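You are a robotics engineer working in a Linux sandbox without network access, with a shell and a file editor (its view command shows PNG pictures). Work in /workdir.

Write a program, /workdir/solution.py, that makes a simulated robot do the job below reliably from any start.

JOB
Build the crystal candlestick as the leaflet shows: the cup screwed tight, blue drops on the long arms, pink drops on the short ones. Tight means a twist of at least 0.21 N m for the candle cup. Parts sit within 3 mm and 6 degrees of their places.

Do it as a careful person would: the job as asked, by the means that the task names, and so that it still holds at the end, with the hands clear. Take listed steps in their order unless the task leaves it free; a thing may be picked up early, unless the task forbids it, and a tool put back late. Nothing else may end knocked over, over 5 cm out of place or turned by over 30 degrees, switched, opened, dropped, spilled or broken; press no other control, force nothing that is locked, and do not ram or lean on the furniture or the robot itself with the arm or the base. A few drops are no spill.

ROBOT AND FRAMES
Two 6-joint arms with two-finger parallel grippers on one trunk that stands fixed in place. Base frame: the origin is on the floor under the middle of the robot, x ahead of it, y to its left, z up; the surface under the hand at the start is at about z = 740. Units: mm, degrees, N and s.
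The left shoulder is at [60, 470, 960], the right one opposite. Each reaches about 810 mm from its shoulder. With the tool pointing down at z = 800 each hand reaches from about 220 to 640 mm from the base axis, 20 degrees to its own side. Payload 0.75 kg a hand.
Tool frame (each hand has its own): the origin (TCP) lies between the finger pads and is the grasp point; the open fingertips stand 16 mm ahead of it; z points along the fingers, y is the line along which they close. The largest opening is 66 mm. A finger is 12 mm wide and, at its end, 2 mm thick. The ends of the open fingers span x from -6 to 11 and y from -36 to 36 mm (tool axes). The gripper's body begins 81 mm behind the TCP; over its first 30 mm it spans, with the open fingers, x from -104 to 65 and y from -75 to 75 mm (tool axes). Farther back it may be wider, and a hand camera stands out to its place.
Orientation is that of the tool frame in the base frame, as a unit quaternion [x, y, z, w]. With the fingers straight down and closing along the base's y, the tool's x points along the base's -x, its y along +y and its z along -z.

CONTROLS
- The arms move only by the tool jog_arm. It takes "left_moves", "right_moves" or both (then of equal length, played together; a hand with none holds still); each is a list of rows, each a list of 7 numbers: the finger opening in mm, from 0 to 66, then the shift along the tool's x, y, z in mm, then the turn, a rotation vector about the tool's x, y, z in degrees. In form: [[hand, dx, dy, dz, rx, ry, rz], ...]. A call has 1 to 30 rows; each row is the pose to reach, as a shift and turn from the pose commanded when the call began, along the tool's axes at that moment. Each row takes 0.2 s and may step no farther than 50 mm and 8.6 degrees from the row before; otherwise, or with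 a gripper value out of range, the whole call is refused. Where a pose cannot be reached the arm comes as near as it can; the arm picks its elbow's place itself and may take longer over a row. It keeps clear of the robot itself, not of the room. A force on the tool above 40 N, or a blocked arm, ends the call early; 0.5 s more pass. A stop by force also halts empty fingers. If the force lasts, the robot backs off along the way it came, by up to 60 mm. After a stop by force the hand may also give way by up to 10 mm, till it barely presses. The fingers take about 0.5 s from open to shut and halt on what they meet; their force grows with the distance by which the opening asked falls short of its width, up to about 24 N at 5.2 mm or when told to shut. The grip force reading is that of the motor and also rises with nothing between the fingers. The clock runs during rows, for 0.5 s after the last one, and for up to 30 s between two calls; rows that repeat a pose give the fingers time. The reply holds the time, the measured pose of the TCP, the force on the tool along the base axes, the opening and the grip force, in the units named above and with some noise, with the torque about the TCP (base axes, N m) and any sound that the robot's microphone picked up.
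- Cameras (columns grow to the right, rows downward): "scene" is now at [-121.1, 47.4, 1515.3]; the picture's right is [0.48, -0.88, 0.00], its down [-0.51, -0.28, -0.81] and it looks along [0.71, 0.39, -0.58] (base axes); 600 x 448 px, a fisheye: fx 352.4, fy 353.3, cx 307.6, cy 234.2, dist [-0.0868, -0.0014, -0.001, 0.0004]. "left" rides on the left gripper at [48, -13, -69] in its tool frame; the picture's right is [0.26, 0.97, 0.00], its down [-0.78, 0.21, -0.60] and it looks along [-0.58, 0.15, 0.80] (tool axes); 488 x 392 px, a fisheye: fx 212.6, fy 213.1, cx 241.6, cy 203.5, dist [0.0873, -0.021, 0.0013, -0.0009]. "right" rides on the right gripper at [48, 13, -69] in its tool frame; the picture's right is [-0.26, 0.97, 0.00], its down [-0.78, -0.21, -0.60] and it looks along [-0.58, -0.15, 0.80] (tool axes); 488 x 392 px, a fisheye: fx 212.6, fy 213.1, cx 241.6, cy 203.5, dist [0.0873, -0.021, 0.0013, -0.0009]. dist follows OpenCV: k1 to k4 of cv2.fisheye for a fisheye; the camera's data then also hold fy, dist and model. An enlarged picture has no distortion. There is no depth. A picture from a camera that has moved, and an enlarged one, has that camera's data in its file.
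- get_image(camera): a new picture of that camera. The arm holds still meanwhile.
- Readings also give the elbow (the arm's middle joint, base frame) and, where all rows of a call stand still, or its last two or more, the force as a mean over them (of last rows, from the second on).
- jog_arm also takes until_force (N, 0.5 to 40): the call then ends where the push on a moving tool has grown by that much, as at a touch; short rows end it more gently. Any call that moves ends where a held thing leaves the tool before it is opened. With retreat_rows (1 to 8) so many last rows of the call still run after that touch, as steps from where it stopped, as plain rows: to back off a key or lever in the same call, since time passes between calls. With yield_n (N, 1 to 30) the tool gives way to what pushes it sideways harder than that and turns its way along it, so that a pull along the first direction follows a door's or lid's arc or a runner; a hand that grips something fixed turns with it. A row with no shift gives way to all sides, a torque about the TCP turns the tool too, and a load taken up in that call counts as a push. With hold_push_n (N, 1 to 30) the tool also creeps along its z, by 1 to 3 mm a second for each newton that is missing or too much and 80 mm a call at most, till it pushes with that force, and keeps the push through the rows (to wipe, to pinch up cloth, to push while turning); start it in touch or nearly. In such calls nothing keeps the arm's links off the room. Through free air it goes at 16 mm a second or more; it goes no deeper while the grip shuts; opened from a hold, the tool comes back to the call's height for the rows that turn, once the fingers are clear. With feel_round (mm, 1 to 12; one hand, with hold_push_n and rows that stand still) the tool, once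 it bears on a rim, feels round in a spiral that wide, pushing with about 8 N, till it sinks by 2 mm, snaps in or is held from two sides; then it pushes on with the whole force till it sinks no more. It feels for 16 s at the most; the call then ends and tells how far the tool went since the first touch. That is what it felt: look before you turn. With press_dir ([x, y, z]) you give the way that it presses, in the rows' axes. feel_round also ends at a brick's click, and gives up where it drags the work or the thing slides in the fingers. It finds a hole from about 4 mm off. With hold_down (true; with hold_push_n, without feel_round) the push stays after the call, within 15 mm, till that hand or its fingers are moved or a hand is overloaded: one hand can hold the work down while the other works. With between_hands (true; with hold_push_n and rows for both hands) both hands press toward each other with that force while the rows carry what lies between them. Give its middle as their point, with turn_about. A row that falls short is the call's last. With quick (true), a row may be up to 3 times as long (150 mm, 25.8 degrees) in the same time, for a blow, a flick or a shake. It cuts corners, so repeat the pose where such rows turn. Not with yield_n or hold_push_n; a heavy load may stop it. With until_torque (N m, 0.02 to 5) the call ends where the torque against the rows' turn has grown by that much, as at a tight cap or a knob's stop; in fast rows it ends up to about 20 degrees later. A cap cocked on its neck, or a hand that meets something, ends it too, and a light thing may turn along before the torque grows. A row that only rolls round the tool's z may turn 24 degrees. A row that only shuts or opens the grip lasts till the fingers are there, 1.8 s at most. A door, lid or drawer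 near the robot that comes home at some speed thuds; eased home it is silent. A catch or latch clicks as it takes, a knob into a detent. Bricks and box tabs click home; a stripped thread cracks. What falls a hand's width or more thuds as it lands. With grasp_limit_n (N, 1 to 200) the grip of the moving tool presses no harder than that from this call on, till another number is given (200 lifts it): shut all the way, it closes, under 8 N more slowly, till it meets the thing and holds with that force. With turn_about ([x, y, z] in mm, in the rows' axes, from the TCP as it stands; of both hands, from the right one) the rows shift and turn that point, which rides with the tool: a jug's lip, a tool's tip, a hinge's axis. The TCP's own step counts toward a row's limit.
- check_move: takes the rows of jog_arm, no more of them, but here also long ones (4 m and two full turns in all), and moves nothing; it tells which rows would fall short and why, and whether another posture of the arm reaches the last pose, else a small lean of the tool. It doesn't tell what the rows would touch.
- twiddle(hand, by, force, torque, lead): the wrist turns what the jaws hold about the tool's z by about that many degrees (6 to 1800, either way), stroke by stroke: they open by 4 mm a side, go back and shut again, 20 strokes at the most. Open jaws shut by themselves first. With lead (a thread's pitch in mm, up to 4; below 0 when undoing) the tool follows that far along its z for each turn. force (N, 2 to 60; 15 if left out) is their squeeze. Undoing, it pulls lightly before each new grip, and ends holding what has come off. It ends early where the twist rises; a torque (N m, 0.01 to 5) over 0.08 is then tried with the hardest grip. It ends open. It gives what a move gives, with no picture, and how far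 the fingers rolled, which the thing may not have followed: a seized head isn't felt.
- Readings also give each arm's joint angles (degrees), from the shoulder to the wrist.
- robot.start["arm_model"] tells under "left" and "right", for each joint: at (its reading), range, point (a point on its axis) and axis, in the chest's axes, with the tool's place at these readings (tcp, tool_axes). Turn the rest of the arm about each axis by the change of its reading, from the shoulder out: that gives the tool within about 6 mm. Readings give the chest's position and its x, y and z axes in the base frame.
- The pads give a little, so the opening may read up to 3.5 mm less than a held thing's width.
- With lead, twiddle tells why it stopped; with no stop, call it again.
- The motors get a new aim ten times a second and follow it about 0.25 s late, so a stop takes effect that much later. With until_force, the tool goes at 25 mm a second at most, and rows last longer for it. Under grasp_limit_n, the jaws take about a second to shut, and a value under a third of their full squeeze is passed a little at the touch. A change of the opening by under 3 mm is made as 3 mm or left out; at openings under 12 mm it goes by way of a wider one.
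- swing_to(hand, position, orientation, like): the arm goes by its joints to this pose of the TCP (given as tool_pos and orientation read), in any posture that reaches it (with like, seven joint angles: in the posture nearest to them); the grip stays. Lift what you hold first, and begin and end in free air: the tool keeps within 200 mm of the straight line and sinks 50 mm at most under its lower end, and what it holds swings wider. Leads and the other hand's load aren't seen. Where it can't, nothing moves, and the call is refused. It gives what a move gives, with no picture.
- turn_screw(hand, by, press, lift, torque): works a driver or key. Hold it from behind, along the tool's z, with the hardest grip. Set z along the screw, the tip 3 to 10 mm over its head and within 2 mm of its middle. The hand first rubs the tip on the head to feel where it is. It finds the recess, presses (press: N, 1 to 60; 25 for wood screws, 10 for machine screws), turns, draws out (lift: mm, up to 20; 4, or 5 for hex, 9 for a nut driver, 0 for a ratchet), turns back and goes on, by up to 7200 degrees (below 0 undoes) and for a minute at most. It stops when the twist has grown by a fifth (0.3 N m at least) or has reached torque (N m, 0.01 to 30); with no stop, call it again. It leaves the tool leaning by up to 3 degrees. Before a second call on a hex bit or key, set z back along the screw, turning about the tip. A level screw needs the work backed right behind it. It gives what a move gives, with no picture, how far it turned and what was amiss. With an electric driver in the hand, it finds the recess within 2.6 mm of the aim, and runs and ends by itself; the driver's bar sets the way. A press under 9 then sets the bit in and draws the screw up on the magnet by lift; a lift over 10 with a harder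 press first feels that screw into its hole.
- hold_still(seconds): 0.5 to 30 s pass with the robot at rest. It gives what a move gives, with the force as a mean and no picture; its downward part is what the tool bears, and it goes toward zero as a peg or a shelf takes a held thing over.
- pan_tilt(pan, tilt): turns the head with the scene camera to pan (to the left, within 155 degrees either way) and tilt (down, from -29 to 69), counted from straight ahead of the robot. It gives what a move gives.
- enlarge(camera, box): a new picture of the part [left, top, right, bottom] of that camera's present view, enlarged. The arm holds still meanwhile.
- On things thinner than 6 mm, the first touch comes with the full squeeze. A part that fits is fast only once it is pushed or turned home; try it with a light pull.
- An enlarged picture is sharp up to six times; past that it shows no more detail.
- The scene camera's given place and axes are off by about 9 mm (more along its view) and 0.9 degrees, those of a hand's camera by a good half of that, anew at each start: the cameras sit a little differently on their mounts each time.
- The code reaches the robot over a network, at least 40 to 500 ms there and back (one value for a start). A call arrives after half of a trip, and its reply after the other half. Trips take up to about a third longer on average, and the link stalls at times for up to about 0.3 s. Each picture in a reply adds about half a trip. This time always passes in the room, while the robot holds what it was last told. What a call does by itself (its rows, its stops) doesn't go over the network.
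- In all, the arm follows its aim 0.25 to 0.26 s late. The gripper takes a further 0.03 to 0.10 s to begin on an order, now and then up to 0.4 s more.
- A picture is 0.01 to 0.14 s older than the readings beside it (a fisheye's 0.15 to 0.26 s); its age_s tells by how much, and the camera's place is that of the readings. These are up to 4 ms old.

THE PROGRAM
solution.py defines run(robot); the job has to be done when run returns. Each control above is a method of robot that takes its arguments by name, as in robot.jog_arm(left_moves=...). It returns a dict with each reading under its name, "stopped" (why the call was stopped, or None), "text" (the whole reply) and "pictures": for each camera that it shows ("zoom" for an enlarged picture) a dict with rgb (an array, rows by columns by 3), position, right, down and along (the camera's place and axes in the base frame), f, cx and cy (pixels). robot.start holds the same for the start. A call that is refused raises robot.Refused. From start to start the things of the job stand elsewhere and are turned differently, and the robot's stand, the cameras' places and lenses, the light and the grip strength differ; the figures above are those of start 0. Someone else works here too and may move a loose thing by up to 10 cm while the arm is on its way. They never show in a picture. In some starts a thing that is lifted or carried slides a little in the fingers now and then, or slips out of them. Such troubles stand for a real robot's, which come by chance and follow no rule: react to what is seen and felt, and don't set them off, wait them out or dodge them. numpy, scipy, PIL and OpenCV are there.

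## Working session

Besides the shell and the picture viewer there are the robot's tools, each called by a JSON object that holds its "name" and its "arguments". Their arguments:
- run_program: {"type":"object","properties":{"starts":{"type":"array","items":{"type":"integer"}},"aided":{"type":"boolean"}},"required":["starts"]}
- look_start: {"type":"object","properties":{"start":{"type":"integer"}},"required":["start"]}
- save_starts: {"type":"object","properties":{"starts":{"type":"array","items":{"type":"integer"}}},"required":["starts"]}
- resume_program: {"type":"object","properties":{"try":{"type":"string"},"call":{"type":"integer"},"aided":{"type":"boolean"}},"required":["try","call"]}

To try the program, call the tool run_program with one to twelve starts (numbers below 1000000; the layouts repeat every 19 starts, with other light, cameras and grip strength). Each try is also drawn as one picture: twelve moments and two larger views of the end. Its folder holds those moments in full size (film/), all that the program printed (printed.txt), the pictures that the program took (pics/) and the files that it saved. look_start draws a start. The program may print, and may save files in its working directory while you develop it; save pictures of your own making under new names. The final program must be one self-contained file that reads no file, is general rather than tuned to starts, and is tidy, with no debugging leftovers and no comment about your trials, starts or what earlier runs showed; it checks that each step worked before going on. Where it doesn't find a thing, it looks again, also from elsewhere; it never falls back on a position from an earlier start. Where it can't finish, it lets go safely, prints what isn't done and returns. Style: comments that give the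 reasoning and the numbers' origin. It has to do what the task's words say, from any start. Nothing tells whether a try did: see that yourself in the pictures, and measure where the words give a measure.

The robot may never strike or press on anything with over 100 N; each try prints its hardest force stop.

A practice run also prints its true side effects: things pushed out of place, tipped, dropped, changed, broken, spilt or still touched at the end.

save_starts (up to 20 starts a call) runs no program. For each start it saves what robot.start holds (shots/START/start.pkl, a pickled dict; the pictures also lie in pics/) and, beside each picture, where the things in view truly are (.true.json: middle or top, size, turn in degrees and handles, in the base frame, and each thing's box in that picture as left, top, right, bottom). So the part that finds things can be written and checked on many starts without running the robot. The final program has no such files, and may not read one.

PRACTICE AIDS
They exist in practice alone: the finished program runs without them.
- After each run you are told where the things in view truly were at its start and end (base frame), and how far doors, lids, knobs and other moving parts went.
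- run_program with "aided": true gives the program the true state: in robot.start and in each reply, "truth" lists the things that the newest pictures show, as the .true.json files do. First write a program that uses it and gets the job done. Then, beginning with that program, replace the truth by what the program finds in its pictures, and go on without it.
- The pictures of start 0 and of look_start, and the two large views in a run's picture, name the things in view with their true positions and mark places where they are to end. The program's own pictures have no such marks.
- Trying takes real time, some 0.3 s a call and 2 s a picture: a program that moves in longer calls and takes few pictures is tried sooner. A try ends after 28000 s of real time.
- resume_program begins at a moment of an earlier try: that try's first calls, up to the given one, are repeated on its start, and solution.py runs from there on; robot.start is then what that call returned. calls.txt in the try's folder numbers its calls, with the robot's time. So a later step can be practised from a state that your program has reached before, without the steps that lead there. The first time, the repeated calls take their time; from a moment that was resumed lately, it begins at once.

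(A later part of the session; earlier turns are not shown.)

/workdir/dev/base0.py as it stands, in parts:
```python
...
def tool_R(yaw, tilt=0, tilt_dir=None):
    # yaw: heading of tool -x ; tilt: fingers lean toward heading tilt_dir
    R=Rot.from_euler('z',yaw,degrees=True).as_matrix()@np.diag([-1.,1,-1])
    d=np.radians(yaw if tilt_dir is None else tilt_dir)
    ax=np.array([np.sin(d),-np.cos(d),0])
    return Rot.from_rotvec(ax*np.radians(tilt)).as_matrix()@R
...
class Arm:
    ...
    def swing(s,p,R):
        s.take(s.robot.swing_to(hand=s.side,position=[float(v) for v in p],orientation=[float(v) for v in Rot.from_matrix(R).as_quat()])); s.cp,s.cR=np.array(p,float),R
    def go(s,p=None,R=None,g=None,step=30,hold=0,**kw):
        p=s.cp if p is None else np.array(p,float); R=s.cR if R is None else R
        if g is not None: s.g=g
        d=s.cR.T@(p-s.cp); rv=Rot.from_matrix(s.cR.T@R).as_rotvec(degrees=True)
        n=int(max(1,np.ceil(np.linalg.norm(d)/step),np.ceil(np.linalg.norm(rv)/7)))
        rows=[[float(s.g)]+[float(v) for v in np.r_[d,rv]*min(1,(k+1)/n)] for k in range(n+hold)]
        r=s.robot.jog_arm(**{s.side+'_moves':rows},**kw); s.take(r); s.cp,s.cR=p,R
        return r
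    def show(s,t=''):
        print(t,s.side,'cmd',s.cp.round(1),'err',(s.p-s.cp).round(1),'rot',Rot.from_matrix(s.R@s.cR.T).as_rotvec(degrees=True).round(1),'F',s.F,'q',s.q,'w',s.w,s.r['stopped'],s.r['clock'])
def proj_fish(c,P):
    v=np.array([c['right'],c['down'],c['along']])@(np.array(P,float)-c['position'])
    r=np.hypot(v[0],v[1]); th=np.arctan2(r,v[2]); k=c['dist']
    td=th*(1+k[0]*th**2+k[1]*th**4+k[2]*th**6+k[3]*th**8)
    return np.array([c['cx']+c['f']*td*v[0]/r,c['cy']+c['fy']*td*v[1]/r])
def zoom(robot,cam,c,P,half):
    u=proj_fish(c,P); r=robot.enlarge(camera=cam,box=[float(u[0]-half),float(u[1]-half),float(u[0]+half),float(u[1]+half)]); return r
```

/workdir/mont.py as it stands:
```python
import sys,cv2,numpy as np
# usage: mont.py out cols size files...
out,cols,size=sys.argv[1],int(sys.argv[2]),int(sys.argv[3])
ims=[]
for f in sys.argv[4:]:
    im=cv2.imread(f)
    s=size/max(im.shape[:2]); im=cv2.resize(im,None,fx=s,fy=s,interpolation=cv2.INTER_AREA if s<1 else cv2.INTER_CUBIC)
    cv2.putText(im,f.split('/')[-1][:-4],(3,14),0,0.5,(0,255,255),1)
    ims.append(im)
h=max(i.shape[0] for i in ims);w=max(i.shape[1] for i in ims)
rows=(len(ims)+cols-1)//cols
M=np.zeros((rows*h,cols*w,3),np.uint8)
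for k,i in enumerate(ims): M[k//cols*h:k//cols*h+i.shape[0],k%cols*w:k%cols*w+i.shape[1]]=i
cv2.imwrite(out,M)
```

View /tmp/a.png

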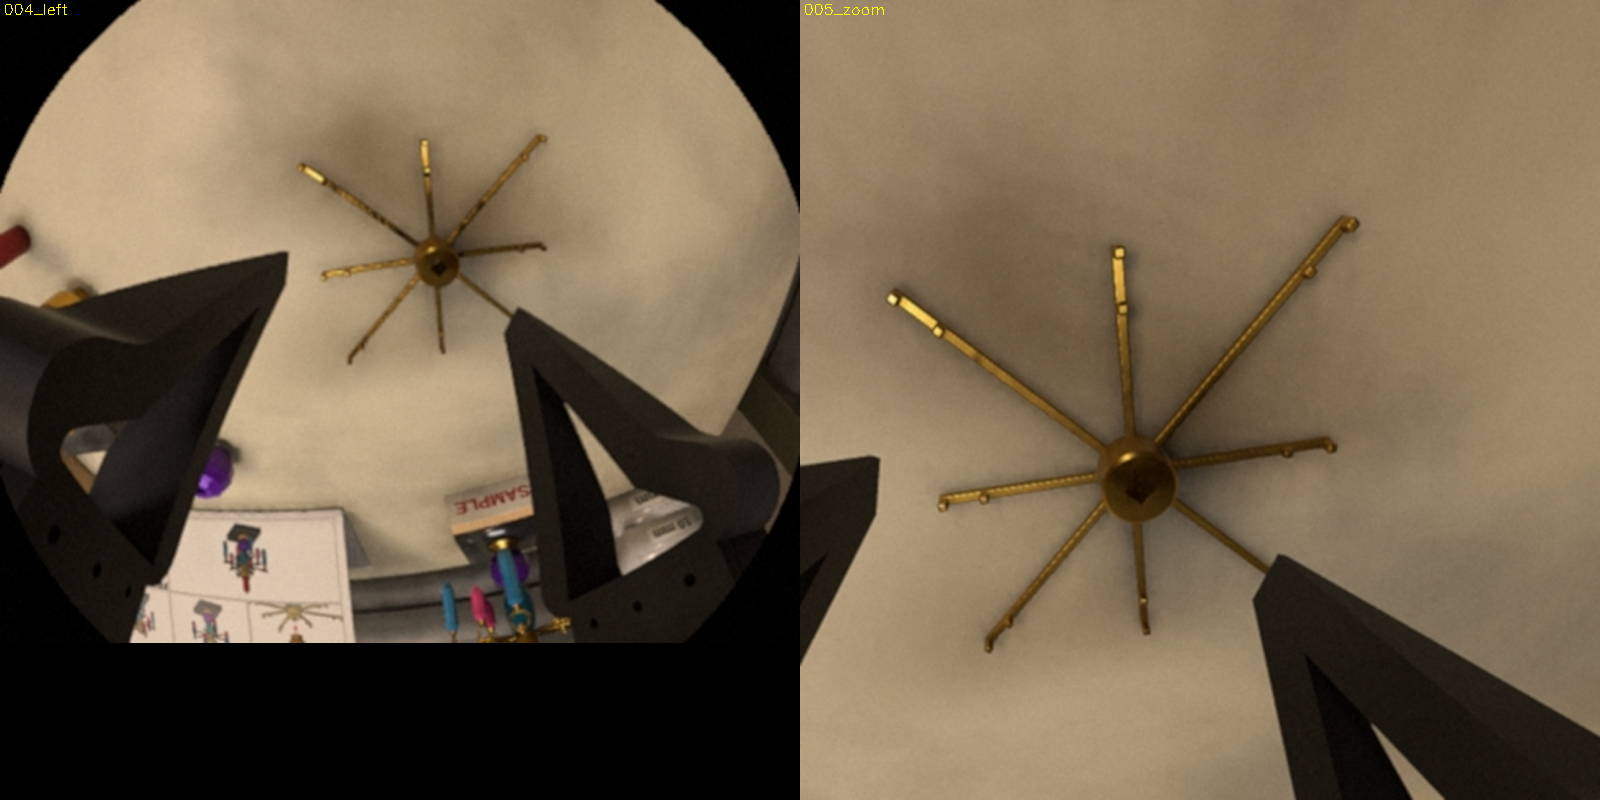

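```bash
cd /workdir; cat >> dev/base0.py <<'E'
CAM={'left':np.array([48.,-13,-69]),'right':np.array([48.,13,-69])}
def look(arm,target,dist,elev,az):
    # put camera at dist from target, looking at heading az, elev below horizontal
    sg=1 if arm.side=='left' else -1
    R=tool_R(az,90-elev-36)
    d=np.array([np.cos(np.radians(elev))*np.cos(np.radians(az)),np.cos(np.radians(elev))*np.sin(np.radians(az)),-np.sin(np.radians(elev))])
    cam=np.array(target)-d*dist
    p=cam-R@(CAM[arm.side]*[1,0,1])
    return p,R
def snap(robot,side,P,half):
    c=robot.get_image(camera=side)['pictures'][side]
    return zoom(robot,side,c,P,half)
E
cat dev/base0.py > solution.py; cat >> solution.py <<'E'
def run(robot):
    L,R=Arm(robot,'left'),Arm(robot,'right')
    R.swing([330,-560,1080],tool_R(0))
    def view(A,T,dist,elev,az,halves):
        p,Rm=look(A,T,dist,elev,az)
        A.go(A.cp+[0,0,max(0,1000-A.cp[2])])
        A.swing([p[0],p[1],1000],Rm); A.go(p+[0,0,5],hold=2); A.show()
        c=robot.get_image(camera=A.side)['pictures'][A.side]
        for P,h in halves: zoom(robot,A.side,c,P,h)
    view(L,[538,-27,880],150,5,-42,[([538,-27,880],45),([538,-27,790],130)])
    view(L,[496,295,748],200,22,-19,[([496,295,748],110),([496,295,748],40)])
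    view(L,[622,87,761],170,25,-34,[([622,87,761],50)])
    view(L,[462,65,755],170,25,-25,[([462,65,755],40)])
    view(L,[405,39,775],170,20,-55,[([405,39,775],60)])
    L.go(L.cp+[0,0,200]); L.swing([330,560,1080],tool_R(0))
    view(R,[497,-128,815],160,15,0,[([497,-128,810],40),([497,-128,790],80)])
    view(R,[372,-216,768],170,25,40,[([372,-216,768],50)])
    view(R,[504,-212,800],160,20,70,[([504,-212,795],40),([504,-212,790],110)])
E
```

```text
(no output)
```

{"name": "run_program", "arguments": {"starts": [0]}}

```text
start 0: the program crashed; ended at 7 s after 7 calls; force stops 0; side effects: none; picture: runs/004_start0/film.png
truly, at the start (base frame, mm): candlestick foot middle [538.0, -27.0, 817.0], turned 3.0 degrees; round stem bead middle [622.0, 87.0, 761.0], turned 54.0 degrees; long stem bead middle [372.0, -216.0, 768.0], turned 149.0 degrees; hook crown middle [496.0, 295.0, 748.0], turned 131.0 degrees; candle middle [405.0, 39.0, 775.0], turned 180.0 degrees; long prism drop middle [497.0, -128.0, 789.0], turned -1.0 degrees; long prism drop middle [543.0, -128.0, 789.0], turned -1.0 degrees; long prism drop middle [589.0, -129.0, 789.0], turned -1.0 degrees; long prism drop middle [635.0, -130.0, 789.0], turned -1.0 degrees; short prism drop middle [458.0, -205.0, 778.0], turned -9.0 degrees; short prism drop middle [504.0, -212.0, 778.0], turned -9.0 degrees; short prism drop middle [549.0, -219.0, 778.0], turned -9.0 degrees; short prism drop middle [595.0, -226.0, 778.0], turned -9.0 degrees; candle cup middle [462.0, 65.0, 755.0], turned -160.0 degrees; drop holder middle [527.0, -215.0, 753.0], turned -99.0 degrees; drop holder middle [566.0, -129.0, 753.0], turned -91.0 degrees
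truly, at the end (base frame, mm): candlestick foot middle [538.0, -27.0, 817.0], turned 3.0 degrees; round stem bead middle [622.0, 87.0, 761.0], turned 54.0 degrees; long stem bead middle [372.0, -216.0, 768.0], turned 149.0 degrees; hook crown middle [496.0, 295.0, 748.0], turned 131.0 degrees; candle middle [405.0, 39.0, 775.0], turned 180.0 degrees; long prism drop middle [497.0, -128.0, 789.0], turned -1.0 degrees; long prism drop middle [543.0, -128.0, 789.0], turned -1.0 degrees; long prism drop middle [589.0, -129.0, 789.0], turned -1.0 degrees; long prism drop middle [635.0, -130.0, 789.0], turned -1.0 degrees; short prism drop middle [458.0, -205.0, 778.0], turned -9.0 degrees; short prism drop middle [504.0, -212.0, 778.0], turned -9.0 degrees; short prism drop middle [549.0, -219.0, 778.0], turned -9.0 degrees; short prism drop middle [595.0, -226.0, 778.0], turned -9.0 degrees; candle cup middle [462.0, 65.0, 755.0], turned -160.0 degrees; drop holder middle [566.0, -129.0, 753.0], turned -91.0 degrees; drop holder middle [527.0, -215.0, 753.0], turned -99.0 degrees
 left cmd [489.1  17.1 889. ] err [-1.7  1.4 -6.9] rot [0.6 0.5 0.1] F [ 1.6 -1.1  2.5] q [ 48.1  34.4   0.   87.5 -25.2  11.   28.8] w 65.9 None 6.8
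Traceback (most recent call last):
  File "solution.py", line 56, in run
    view(L,[538,-27,880],150,5,-42,[([538,-27,880],45),([538,-27,790],130)])
    ~~~~^^^^^^^^^^^^^^^^^^^^^^^^^^^^^^^^^^^^^^^^^^^^^^^^^^^^^^^^^^^^^^^^^^^^
  File "solution.py", line 55, in view
    for P,h in halves: zoom(robot,A.side,c,P,h)
                       ~~~~^^^^^^^^^^^^^^^^^^^^
  File "solution.py", line 34, in zoom
    u=proj_fish(c,P); r=robot.enlarge(camera=cam,box=[float(u[0]-half),float(u[1]-half),float(u[0]+half),float(u[1]+half)]); return r
                        ~~~~~~~~~~~~~^^^^^^^^^^^^^^^^^^^^^^^^^^^^^^^^^^^^^^^^^^^^^^^^^^^^^^^^^^^^^^^^^^^^^^^^^^^^^^^^^^^^^^
Refused: -33.1071460295267 is not a number from 0 to 392
```

```bash
cd /workdir; cat runs/004_start0/printed.txt | cut -c1-300;  python3 mont.py /tmp/a.png 4 500 runs/004_start0/pics/*zoom.png
```

```text
 left cmd [489.1  17.1 889. ] err [-1.7  1.4 -6.9] rot [0.6 0.5 0.1] F [ 1.6 -1.1  2.5] q [ 48.1  34.4   0.   87.5 -25.2  11.   28.8] w 65.9 None 6.8
Traceback (most recent call last):
  File "solution.py", line 56, in run
    view(L,[538,-27,880],150,5,-42,[([538,-27,880],45),([538,-27,790],130)])
    ~~~~^^^^^^^^^^^^^^^^^^^^^^^^^^^^^^^^^^^^^^^^^^^^^^^^^^^^^^^^^^^^^^^^^^^^
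  File "solution.py", line 55, in view
    for P,h in halves: zoom(robot,A.side,c,P,h)
                       ~~~~^^^^^^^^^^^^^^^^^^^^
  File "solution.py", line 34, in zoom
    u=proj_fish(c,P); r=robot.enlarge(camera=cam,box=[float(u[0]-half),float(u[1]-half),float(u[0]+half),float(u[1]+half)]); return r
                        ~~~~~~~~~~~~~^^^^^^^^^^^^^^^^^^^^^^^^^^^^^^^^^^^^^^^^^^^^^^^^^^^^^^^^^^^^^^^^^^^^^^^^^^^^^^^^^^^^^^
Refused: -33.1071460295267 is not a number from 0 to 392
```

View /tmp/a.png

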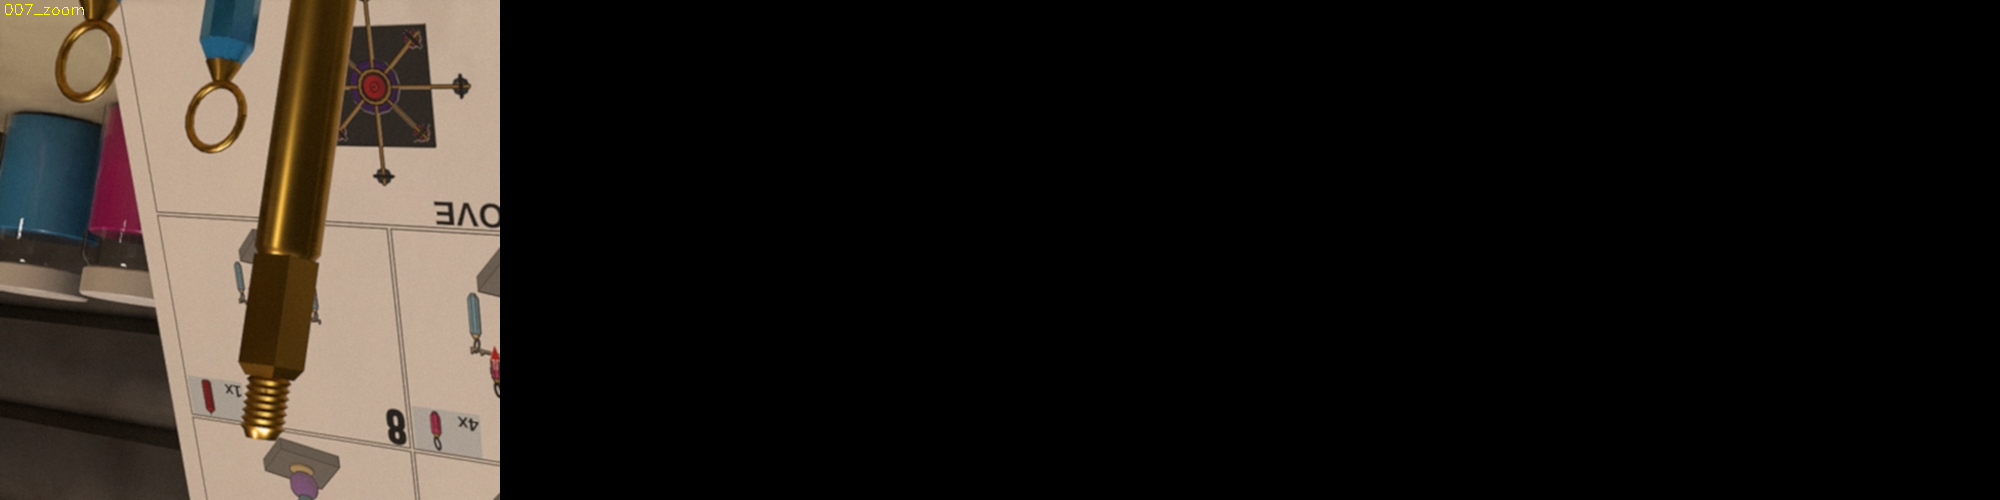

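```bash
cd /workdir; python3 - <<'E'
for f in ['dev/base0.py','solution.py']:
    s=open(f).read()
    s=s.replace("u=proj_fish(c,P); r=","u=np.clip(proj_fish(c,P),half,np.array(c['rgb'].shape[1::-1])-half); r=")
    open(f,'w').write(s)
E
```

```text
(no output)
```

{"name": "run_program", "arguments": {"starts": [0], "aided": true}}

```text
start 0: the program ran to its end; ended at 53 s after 47 calls; force stops 0; side effects: none; picture: runs/005_start0/film.png
truly, at the start (base frame, mm): candlestick foot middle [538.0, -27.0, 817.0], turned 3.0 degrees; round stem bead middle [622.0, 87.0, 761.0], turned 54.0 degrees; long stem bead middle [372.0, -216.0, 768.0], turned 149.0 degrees; hook crown middle [496.0, 295.0, 748.0], turned 131.0 degrees; candle middle [405.0, 39.0, 775.0], turned 180.0 degrees; long prism drop middle [497.0, -128.0, 789.0], turned -1.0 degrees; long prism drop middle [543.0, -128.0, 789.0], turned -1.0 degrees; long prism drop middle [589.0, -129.0, 789.0], turned -1.0 degrees; long prism drop middle [635.0, -130.0, 789.0], turned -1.0 degrees; short prism drop middle [458.0, -205.0, 778.0], turned -9.0 degrees; short prism drop middle [504.0, -212.0, 778.0], turned -9.0 degrees; short prism drop middle [549.0, -219.0, 778.0], turned -9.0 degrees; short prism drop middle [595.0, -226.0, 778.0], turned -9.0 degrees; candle cup middle [462.0, 65.0, 755.0], turned -160.0 degrees; drop holder middle [527.0, -215.0, 753.0], turned -99.0 degrees; drop holder middle [566.0, -129.0, 753.0], turned -91.0 degrees
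truly, at the end (base frame, mm): candlestick foot middle [538.0, -27.0, 817.0], turned 3.0 degrees; round stem bead middle [622.0, 87.0, 761.0], turned 54.0 degrees; long stem bead middle [365.0, -128.0, 768.0], turned 148.0 degrees; hook crown middle [496.0, 295.0, 748.0], turned 131.0 degrees; candle middle [405.0, 39.0, 775.0], turned 180.0 degrees; long prism drop middle [497.0, -128.0, 789.0], turned -1.0 degrees; long prism drop middle [543.0, -128.0, 789.0], turned -1.0 degrees; long prism drop middle [589.0, -129.0, 789.0], turned -1.0 degrees; long prism drop middle [635.0, -130.0, 789.0], turned -1.0 degrees; short prism drop middle [458.0, -205.0, 778.0], turned -9.0 degrees; short prism drop middle [504.0, -212.0, 778.0], turned -9.0 degrees; short prism drop middle [549.0, -219.0, 778.0], turned -9.0 degrees; short prism drop middle [595.0, -226.0, 778.0], turned -9.0 degrees; candle cup middle [462.0, 65.0, 755.0], turned -160.0 degrees; drop holder middle [527.0, -215.0, 753.0], turned -99.0 degrees; drop holder middle [566.0, -129.0, 753.0], turned -91.0 degrees
 left cmd [489.1  17.1 889. ] err [-2.9  0.6 -6.7] rot [ 0.7  0.7 -0.2] F [ 0.7 -0.6  3.9] q [ 48.1  34.4   0.   87.4 -23.4  11.1  26.9] w 65.9 None 6.7
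 left cmd [393.7 330.2 794.8] err [ 1.4 -1.  28.2] rot [-0.   0.5  1. ] F [-0.5 -1.   1. ] q [ 24.6   8.2   0.  140.  -81.4   3.3  87.1] w 65.9 None 12.8
 left cmd [556.8 131.  800.8] err [-2.4  0.2 -3.1] rot [0.4 0.7 0.2] F [ 1.4 -0.2  3.9] q [34.5 44.1  0.  78.3 -0.8 29.5  1.3] w 65.9 None 19.8
 left cmd [390.7  98.2 794.8] err [-0.4  0.3 -1.5] rot [ 0.4  0.3 -0.1] F [ 0.6 -1.3  3.2] q [ 53.7  31.    0.  105.6 -37.3  22.4  60.7] w 65.9 None 25.7
 left cmd [358.3 105.7 807.8] err [-0.2  0.7 -4.4] rot [ 0.4  0.4 -0.5] F [1.3 0.4 1.9] q [ 49.1  24.5   0.  118.1  41.1   5.6 -46.3] w 65.9 None 31.6
 right cmd [ 423.2 -128.   838. ] err [-0.9 -2.  -3.1] rot [-0.5  0.5 -0.4] F [1.1 1.5 3.1] q [ 55.2  28.6   0.  104.1 -56.8  38.2  98.8] w 65.9 None 41.0
 right cmd [ 311.8 -266.5  807.8] err [-0.4  1.7 12.9] rot [-0.4  0.3 -0.2] F [ 1.7 -0.1  4. ] q [ 39.1   3.7   0.  146.1   9.6   1.7 -10.3] w 65.9 None 46.8
 right cmd [ 479.4 -279.6  829.4] err [-1.7  0.  -6.7] rot [-0.2  0.4  0.3] F [ 1.7 -0.2  3.1] q [ 12.7  25.5   0.  110.6  52.1  36.6 -98.7] w 65.9 None 52.9
```

```bash
cd /workdir; cat runs/005_start0/printed.txt | cut -c1-300;  python3 mont.py /tmp/a.png 4 480 runs/005_start0/pics/*zoom.png
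```

```text
 left cmd [489.1  17.1 889. ] err [-2.9  0.6 -6.7] rot [ 0.7  0.7 -0.2] F [ 0.7 -0.6  3.9] q [ 48.1  34.4   0.   87.4 -23.4  11.1  26.9] w 65.9 None 6.7
 left cmd [393.7 330.2 794.8] err [ 1.4 -1.  28.2] rot [-0.   0.5  1. ] F [-0.5 -1.   1. ] q [ 24.6   8.2   0.  140.  -81.4   3.3  87.1] w 65.9 None 12.8
 left cmd [556.8 131.  800.8] err [-2.4  0.2 -3.1] rot [0.4 0.7 0.2] F [ 1.4 -0.2  3.9] q [34.5 44.1  0.  78.3 -0.8 29.5  1.3] w 65.9 None 19.8
 left cmd [390.7  98.2 794.8] err [-0.4  0.3 -1.5] rot [ 0.4  0.3 -0.1] F [ 0.6 -1.3  3.2] q [ 53.7  31.    0.  105.6 -37.3  22.4  60.7] w 65.9 None 25.7
 left cmd [358.3 105.7 807.8] err [-0.2  0.7 -4.4] rot [ 0.4  0.4 -0.5] F [1.3 0.4 1.9] q [ 49.1  24.5   0.  118.1  41.1   5.6 -46.3] w 65.9 None 31.6
 right cmd [ 423.2 -128.   838. ] err [-0.9 -2.  -3.1] rot [-0.5  0.5 -0.4] F [1.1 1.5 3.1] q [ 55.2  28.6   0.  104.1 -56.8  38.2  98.8] w 65.9 None 41.0
 right cmd [ 311.8 -266.5  807.8] err [-0.4  1.7 12.9] rot [-0.4  0.3 -0.2] F [ 1.7 -0.1  4. ] q [ 39.1   3.7   0.  146.1   9.6   1.7 -10.3] w 65.9 None 46.8
 right cmd [ 479.4 -279.6  829.4] err [-1.7  0.  -6.7] rot [-0.2  0.4  0.3] F [ 1.7 -0.2  3.1] q [ 12.7  25.5   0.  110.6  52.1  36.6 -98.7] w 65.9 None 52.9
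```

View /tmp/a.png

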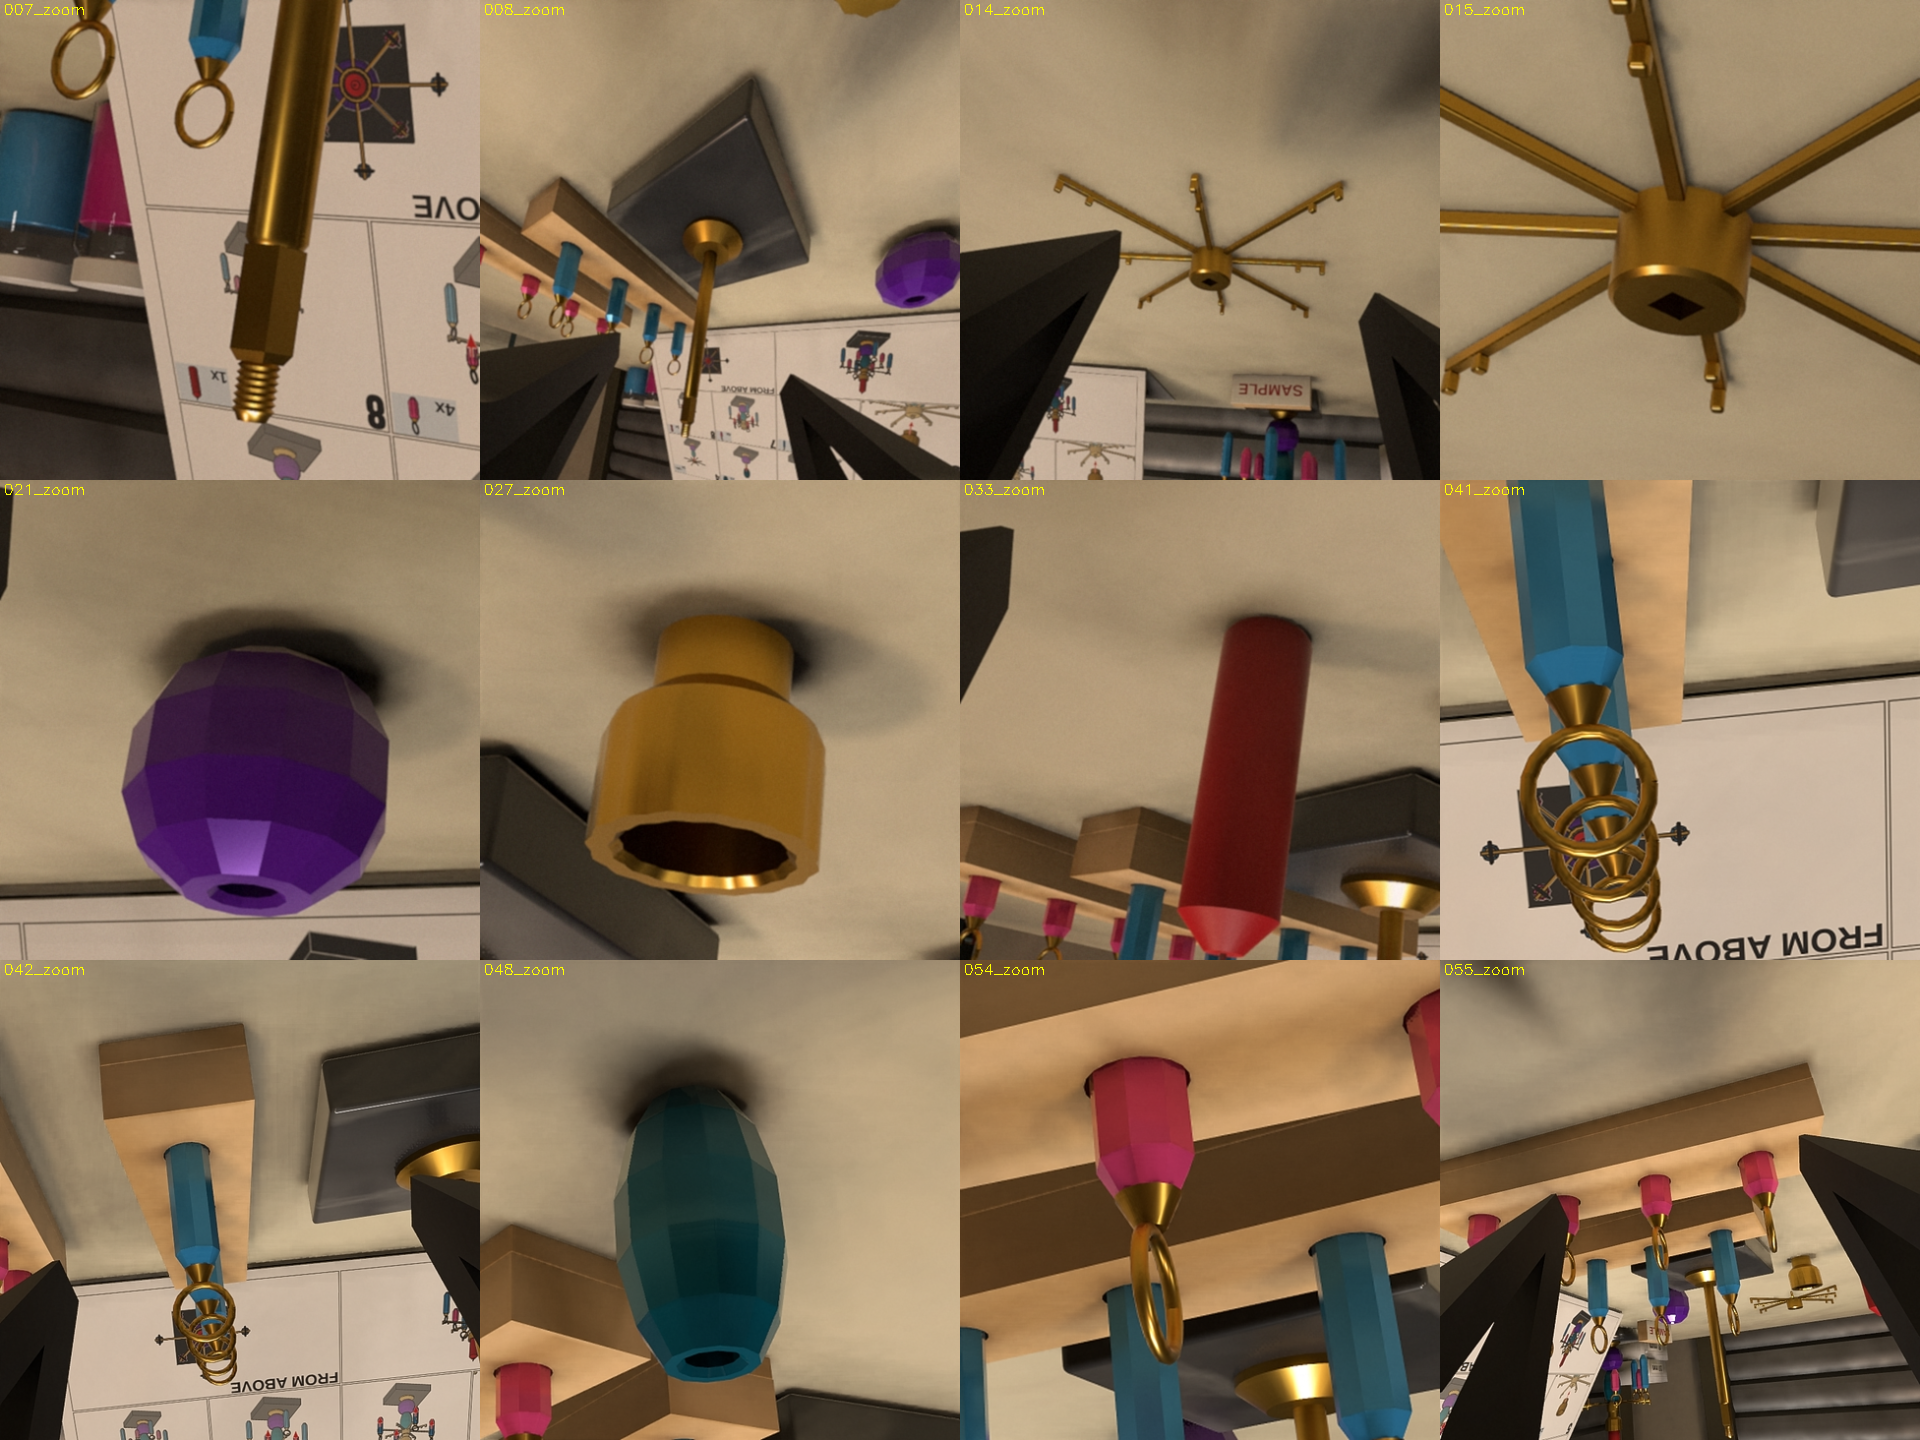

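```bash
cd /workdir; cat > dev/kin.py <<'E'
UPPER, FORE, HAND = 305.9, 300.0, 199.7
def rz(a):
    c,s=np.cos(a),np.sin(a); return np.array([[c,-s,0],[s,c,0],[0,0,1.]])
def ry(a):
    c,s=np.cos(a),np.sin(a); return np.array([[c,0,s],[0,1.,0],[-s,0,c]])
def fk(side,q):
    sg=1 if side=='right' else -1
    q=np.radians(q); S=np.array([60,-470.*sg,960])
    R=rz(sg*q[0])@ry(q[1]+OFF[0]); E=S+UPPER*R[:,2]
    R=R@ry(q[2]+OFF[1]); W=E+FORE*R[:,2]
    R=R@rz(sg*q[3])@ry(q[4])@rz(sg*q[5])
    return W+HAND*R[:,2],R
OFF=np.radians([11.22,-11.22])
def ik(side,p,R,q0):
    q=np.array(q0,float)
    for _ in range(30):
        p0,R0=fk(side,q); e=np.r_[p-p0,200*Rot.from_matrix(R@R0.T).as_rotvec()]
        if np.abs(e).max()<1e-3: break
        q+=np.clip(np.linalg.lstsq(jac(side,q),e,rcond=None)[0],-20,20)
    return q
def jac(side,q):
    p0,R0=fk(side,q); J=np.zeros((6,6))
    for j in range(6):
        d=np.zeros(6); d[j]=1e-3; p1,R1=fk(side,q+d)
        J[:,j]=np.r_[p1-p0,200*Rot.from_matrix(R1@R0.T).as_rotvec()]*1e3
    return J
E
python3 - <<'E'
exec(open('/workdir/dev/base0.py').read()); exec(open('/workdir/dev/kin.py').read())
for i in [0,1,2,16,17]:
  s=pickle.load(open(f'/workdir/shots/{i}/start.pkl','rb'))
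  for side in ['left','right']:
    q=np.delete(s['arm_model'][side]['at'],2)
    p,R=fk(side,q); print(side,(p-s[side+'_tool_pos']).round(2),Rot.from_matrix(R.T@Rot.from_quat(s[side+'_orientation']).as_matrix()).as_rotvec(degrees=True).round(2))
print(fk('left',[48.1,34.4,87.4,-23.4,11.1,26.9])[0],np.array([489.1,17.1,889.])+[-2.9,.6,-6.7])
print(fk('right',[12.7,25.5,110.6,52.1,36.6,-98.7])[0],np.array([479.4,-279.6,829.4])+[-1.7,0,-6.7])
print(Rot.from_matrix(fk('right',[12.7,25.5,110.6,52.1,36.6,-98.7])[1].T@tool_R(70,34)).as_rotvec(degrees=True))
E
```

```text
left [-0.02  0.14  0.16] [ 0.02 -0.04 -0.03]
right [-0.13 -0.15  0.05] [-0.01 -0.08  0.04]
left [-0.08 -0.03  0.2 ] [-0.02 -0.08 -0.05]
right [-0.42 -0.09  0.06] [-0.05 -0.1  -0.02]
left [-0.14  0.    0.15] [ 0.09 -0.06 -0.03]
right [-0.22 -0.    0.07] [ 0.03 -0.03  0.02]
left [-0.19  0.07  0.18] [-0.04 -0.03 -0.05]
right [-0.2  -0.06 -0.04] [ 0.09 -0.05 -0.02]
left [-0.13  0.09 -0.11] [-0.03 -0.03 -0.02]
right [-0.09  0.   -0.1 ] [ 0.02 -0.1   0.03]
[486.45940959  17.56673749 882.61142581] [486.2  17.7 882.3]
[ 477.73651213 -279.54958668  822.79755414] [ 477.7 -279.6  822.7]
[ 0.44757354 -0.35082969  0.26838413]
```

```bash
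cd /workdir; cat dev/base0.py dev/kin.py > solution.py; cat >> solution.py <<'E'
def run(robot):
    L,R=Arm(robot,'left'),Arm(robot,'right')
    A=R
    A.swing([420,-100,960],tool_R(45,25))
    q0=ik(A.side,A.cp,A.cR,np.delete(A.q,2)); qc=q0.copy(); log=[]
    def do(qc,tag,**kw):
        p,Rm=fk(A.side,qc); r=A.go(p,Rm,**kw); log.append((tag,qc.copy(),A.p,A.R,np.delete(A.q,2),A.F,r['clock']))
    do(qc,'init')
    for j in range(6):
        for d in [.25]*10+[-.25]*16+[.25]*6:
            qc[j]+=d; do(qc,'tri%d'%j)
    rng=np.random.default_rng(0)
    for k in range(60):
        qc=q0+rng.normal(size=6)*[.5,1,2][k%3]; do(qc,'rnd',step=[30,2][k//30]); do(qc,'wait')
    pickle.dump(log,open('log.pkl','wb'))
E
```

```text
(no output)
```

{"name": "run_program", "arguments": {"starts": [4], "aided": true}}

```text
start 4: the program crashed; ended at 391 s after 291 calls; force stops 0; side effects: none; picture: runs/006_start4/film.png
truly, at the start (base frame, mm): candlestick foot middle [350.0, 0.0, 817.0], turned 79.0 degrees; round stem bead middle [298.0, 157.0, 761.0], turned -14.0 degrees; long stem bead middle [390.0, 118.0, 768.0], turned 117.0 degrees; hook crown middle [526.0, 115.0, 748.0], turned -96.0 degrees; candle middle [560.0, -15.0, 775.0], turned 91.0 degrees; long prism drop middle [460.0, -112.0, 789.0], turned 1.0 degrees; long prism drop middle [506.0, -111.0, 789.0], turned 1.0 degrees; long prism drop middle [552.0, -110.0, 789.0], turned 1.0 degrees; short prism drop middle [427.0, -213.0, 778.0], turned -13.0 degrees; short prism drop middle [472.0, -223.0, 778.0], turned -13.0 degrees; short prism drop middle [516.0, -234.0, 778.0], turned -13.0 degrees; short prism drop middle [561.0, -245.0, 778.0], turned -13.0 degrees; candle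 cup middle [482.0, -14.0, 755.0], turned 64.0 degrees; drop holder middle [494.0, -229.0, 753.0], turned -103.0 degrees; drop holder middle [529.0, -111.0, 753.0], turned -89.0 degrees; sample sign middle [650.0, 268.0, 757.0], turned -84.0 degrees
truly, at the end (base frame, mm): candlestick foot middle [410.0, 3.0, 817.0], turned 78.0 degrees; round stem bead middle [298.0, 157.0, 761.0], turned -14.0 degrees; long stem bead middle [390.0, 118.0, 768.0], turned 117.0 degrees; hook crown middle [526.0, 115.0, 748.0], turned -96.0 degrees; candle middle [560.0, -15.0, 775.0], turned 91.0 degrees; long prism drop middle [460.0, -112.0, 789.0], turned 1.0 degrees; long prism drop middle [506.0, -111.0, 789.0], turned 1.0 degrees; long prism drop middle [552.0, -110.0, 789.0], turned 1.0 degrees; long prism drop middle [598.0, -110.0, 789.0], turned 1.0 degrees; short prism drop middle [427.0, -213.0, 778.0], turned -13.0 degrees; short prism drop middle [472.0, -223.0, 778.0], turned -13.0 degrees; short prism drop middle [516.0, -234.0, 778.0], turned -13.0 degrees; short prism drop middle [561.0, -245.0, 778.0], turned -13.0 degrees; candle cup middle [482.0, -14.0, 755.0], turned 64.0 degrees; drop holder middle [529.0, -111.0, 753.0], turned -89.0 degrees; drop holder middle [494.0, -229.0, 753.0], turned -103.0 degrees
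Traceback (most recent call last):
  File "solution.py", line 86, in run
    qc=q0+rng.normal(size=6)*[.5,1,2][k%3]; do(qc,'rnd',step=[30,2][k//30]); do(qc,'wait')
                                            ~~^^^^^^^^^^^^^^^^^^^^^^^^^^^^^
  File "solution.py", line 79, in do
    p,Rm=fk(A.side,qc); r=A.go(p,Rm,**kw); log.append((tag,qc.copy(),A.p,A.R,np.delete(A.q,2),A.F,r['clock']))
                          ~~~~^^^^^^^^^^^
  File "solution.py", line 24, in go
    r=s.robot.jog_arm(**{s.side+'_moves':rows},**kw); s.take(r); s.cp,s.cR=p,R
Refused: the rows must be a list of 1 to 30 entries
```

```bash
cd /workdir; ls runs/006*; python3 -c "import matplotlib" ; cat > dev/plot.py <<'E'
import numpy as np,cv2
def plot(panels,out,w=600,h=260,cols=2):
    # panels: list of (title,[(x,y,color,line)])
    ims=[]
    for title,series in panels:
        im=np.full((h,w,3),255,np.uint8)
        X=np.concatenate([s[0] for s in series]);Y=np.concatenate([s[1] for s in series])
        x0,x1,y0,y1=X.min(),X.max()+1e-9,Y.min(),Y.max()+1e-9
        f=lambda x,y:(int(45+(x-x0)/(x1-x0)*(w-55)),int(h-20-(y-y0)/(y1-y0)*(h-40)))
        for v in np.linspace(y0,y1,5):
            cv2.line(im,f(x0,v),f(x1,v),(225,)*3); cv2.putText(im,'%.2f'%v,(0,f(x0,v)[1]),0,.35,(0,0,0))
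        for v in np.linspace(x0,x1,5): cv2.putText(im,'%.2f'%v,(f(v,y0)[0]-15,h-5),0,.35,(0,0,0))
        for x,y,c,l in series:
            P=[f(a,b) for a,b in zip(x,y)]
            for k,p in enumerate(P):
                cv2.circle(im,p,2,c,-1)
                if l and k: cv2.line(im,P[k-1],p,c)
        cv2.putText(im,title,(50,13),0,.45,(0,0,0)); ims.append(im)
    while len(ims)%cols: ims.append(ims[0]*0)
    cv2.imwrite(out,np.vstack([np.hstack(ims[i:i+cols]) for i in range(0,len(ims),cols)]))
E
python3 - <<'E'
import glob
exec(open('/workdir/dev/base0.py').read()); exec(open('/workdir/dev/kin.py').read()); exec(open('/workdir/dev/plot.py').read())
log=pickle.load(open(glob.glob('/workdir/runs/006*/log.pkl')[0],'rb'))
qc=np.array([l[1] for l in log]); q=np.array([ik('right',l[2],l[3],l[4]) for l in log]); q=(q+np.array([l[4] for l in log]))/2
print(qc[0])
n=np.arange(len(log))
plot([('j%d'%j,[(n,qc[:,j]-qc[0,j],(255,0,0),1),(n,q[:,j]-qc[0,j],(0,0,255),1)]) for j in range(6)],'/tmp/a.png',w=1500,h=230,cols=1)
E
```

```text
calls.txt
film
film.png
pics
printed.txt
solution.pyTraceback (most recent call last):
  File "<string>", line 1, in <module>
    import matplotlib
ModuleNotFoundError: No module named 'matplotlib'
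Traceback (most recent call last):
  File "<stdin>", line 3, in <module>
IndexError: list index out of range
```

View /tmp/a.png

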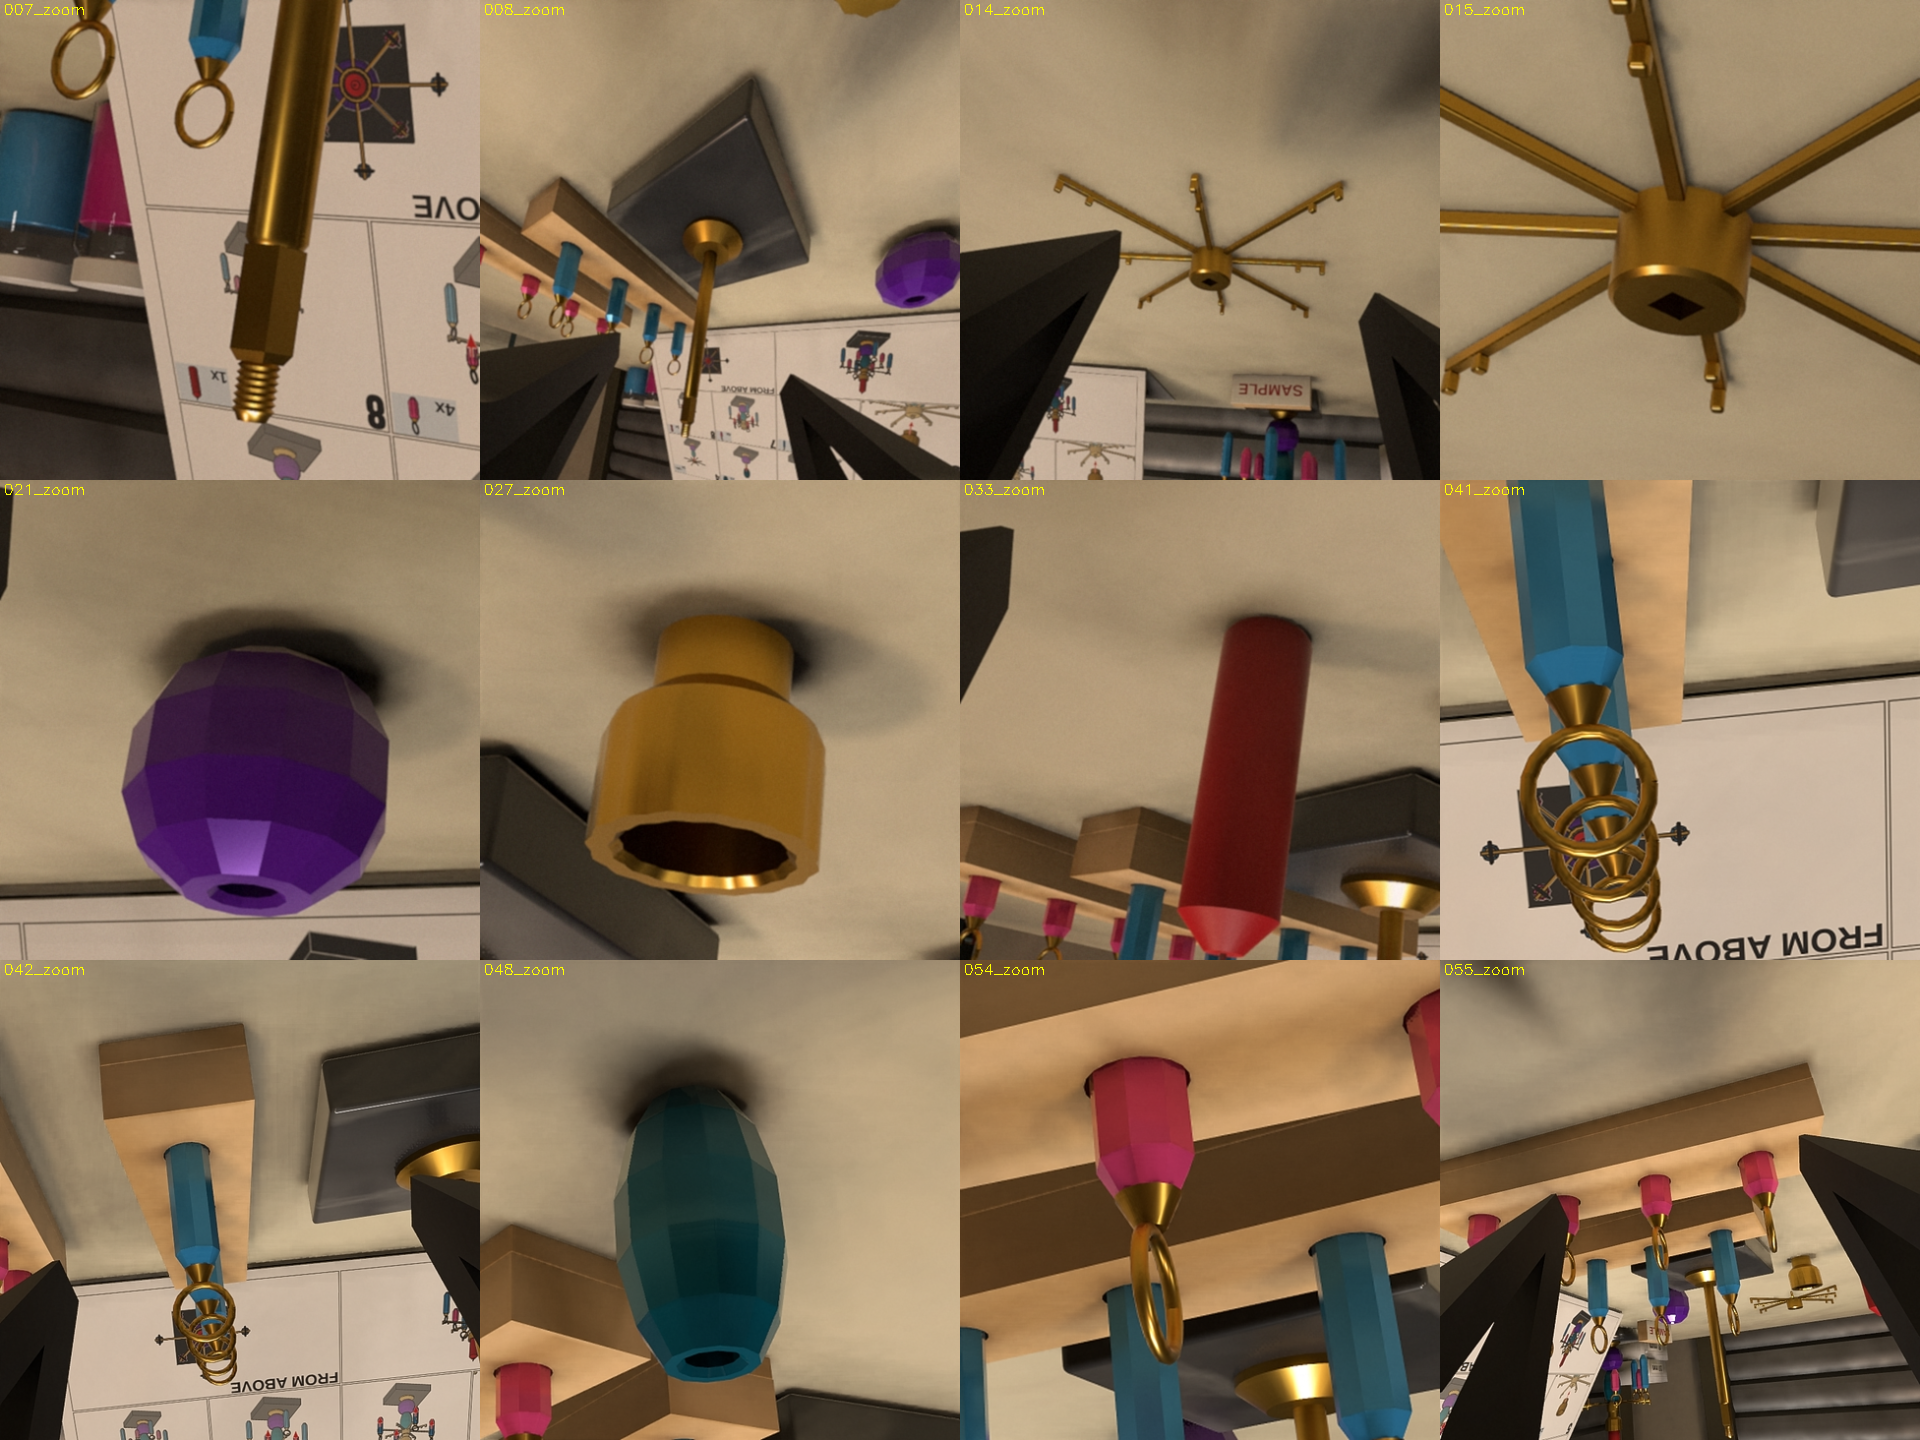

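```bash
cd /workdir; rm /tmp/a.png; sed -i 's/n=int(max(1,np.ceil(np.linalg.norm(d)\/step),/n=int(max(1,min(25,np.ceil(np.linalg.norm(d)\/step)),/' solution.py dev/base0.py; sed -i 's/range(60):/range(50):/' solution.py
```

```text
(no output)
```

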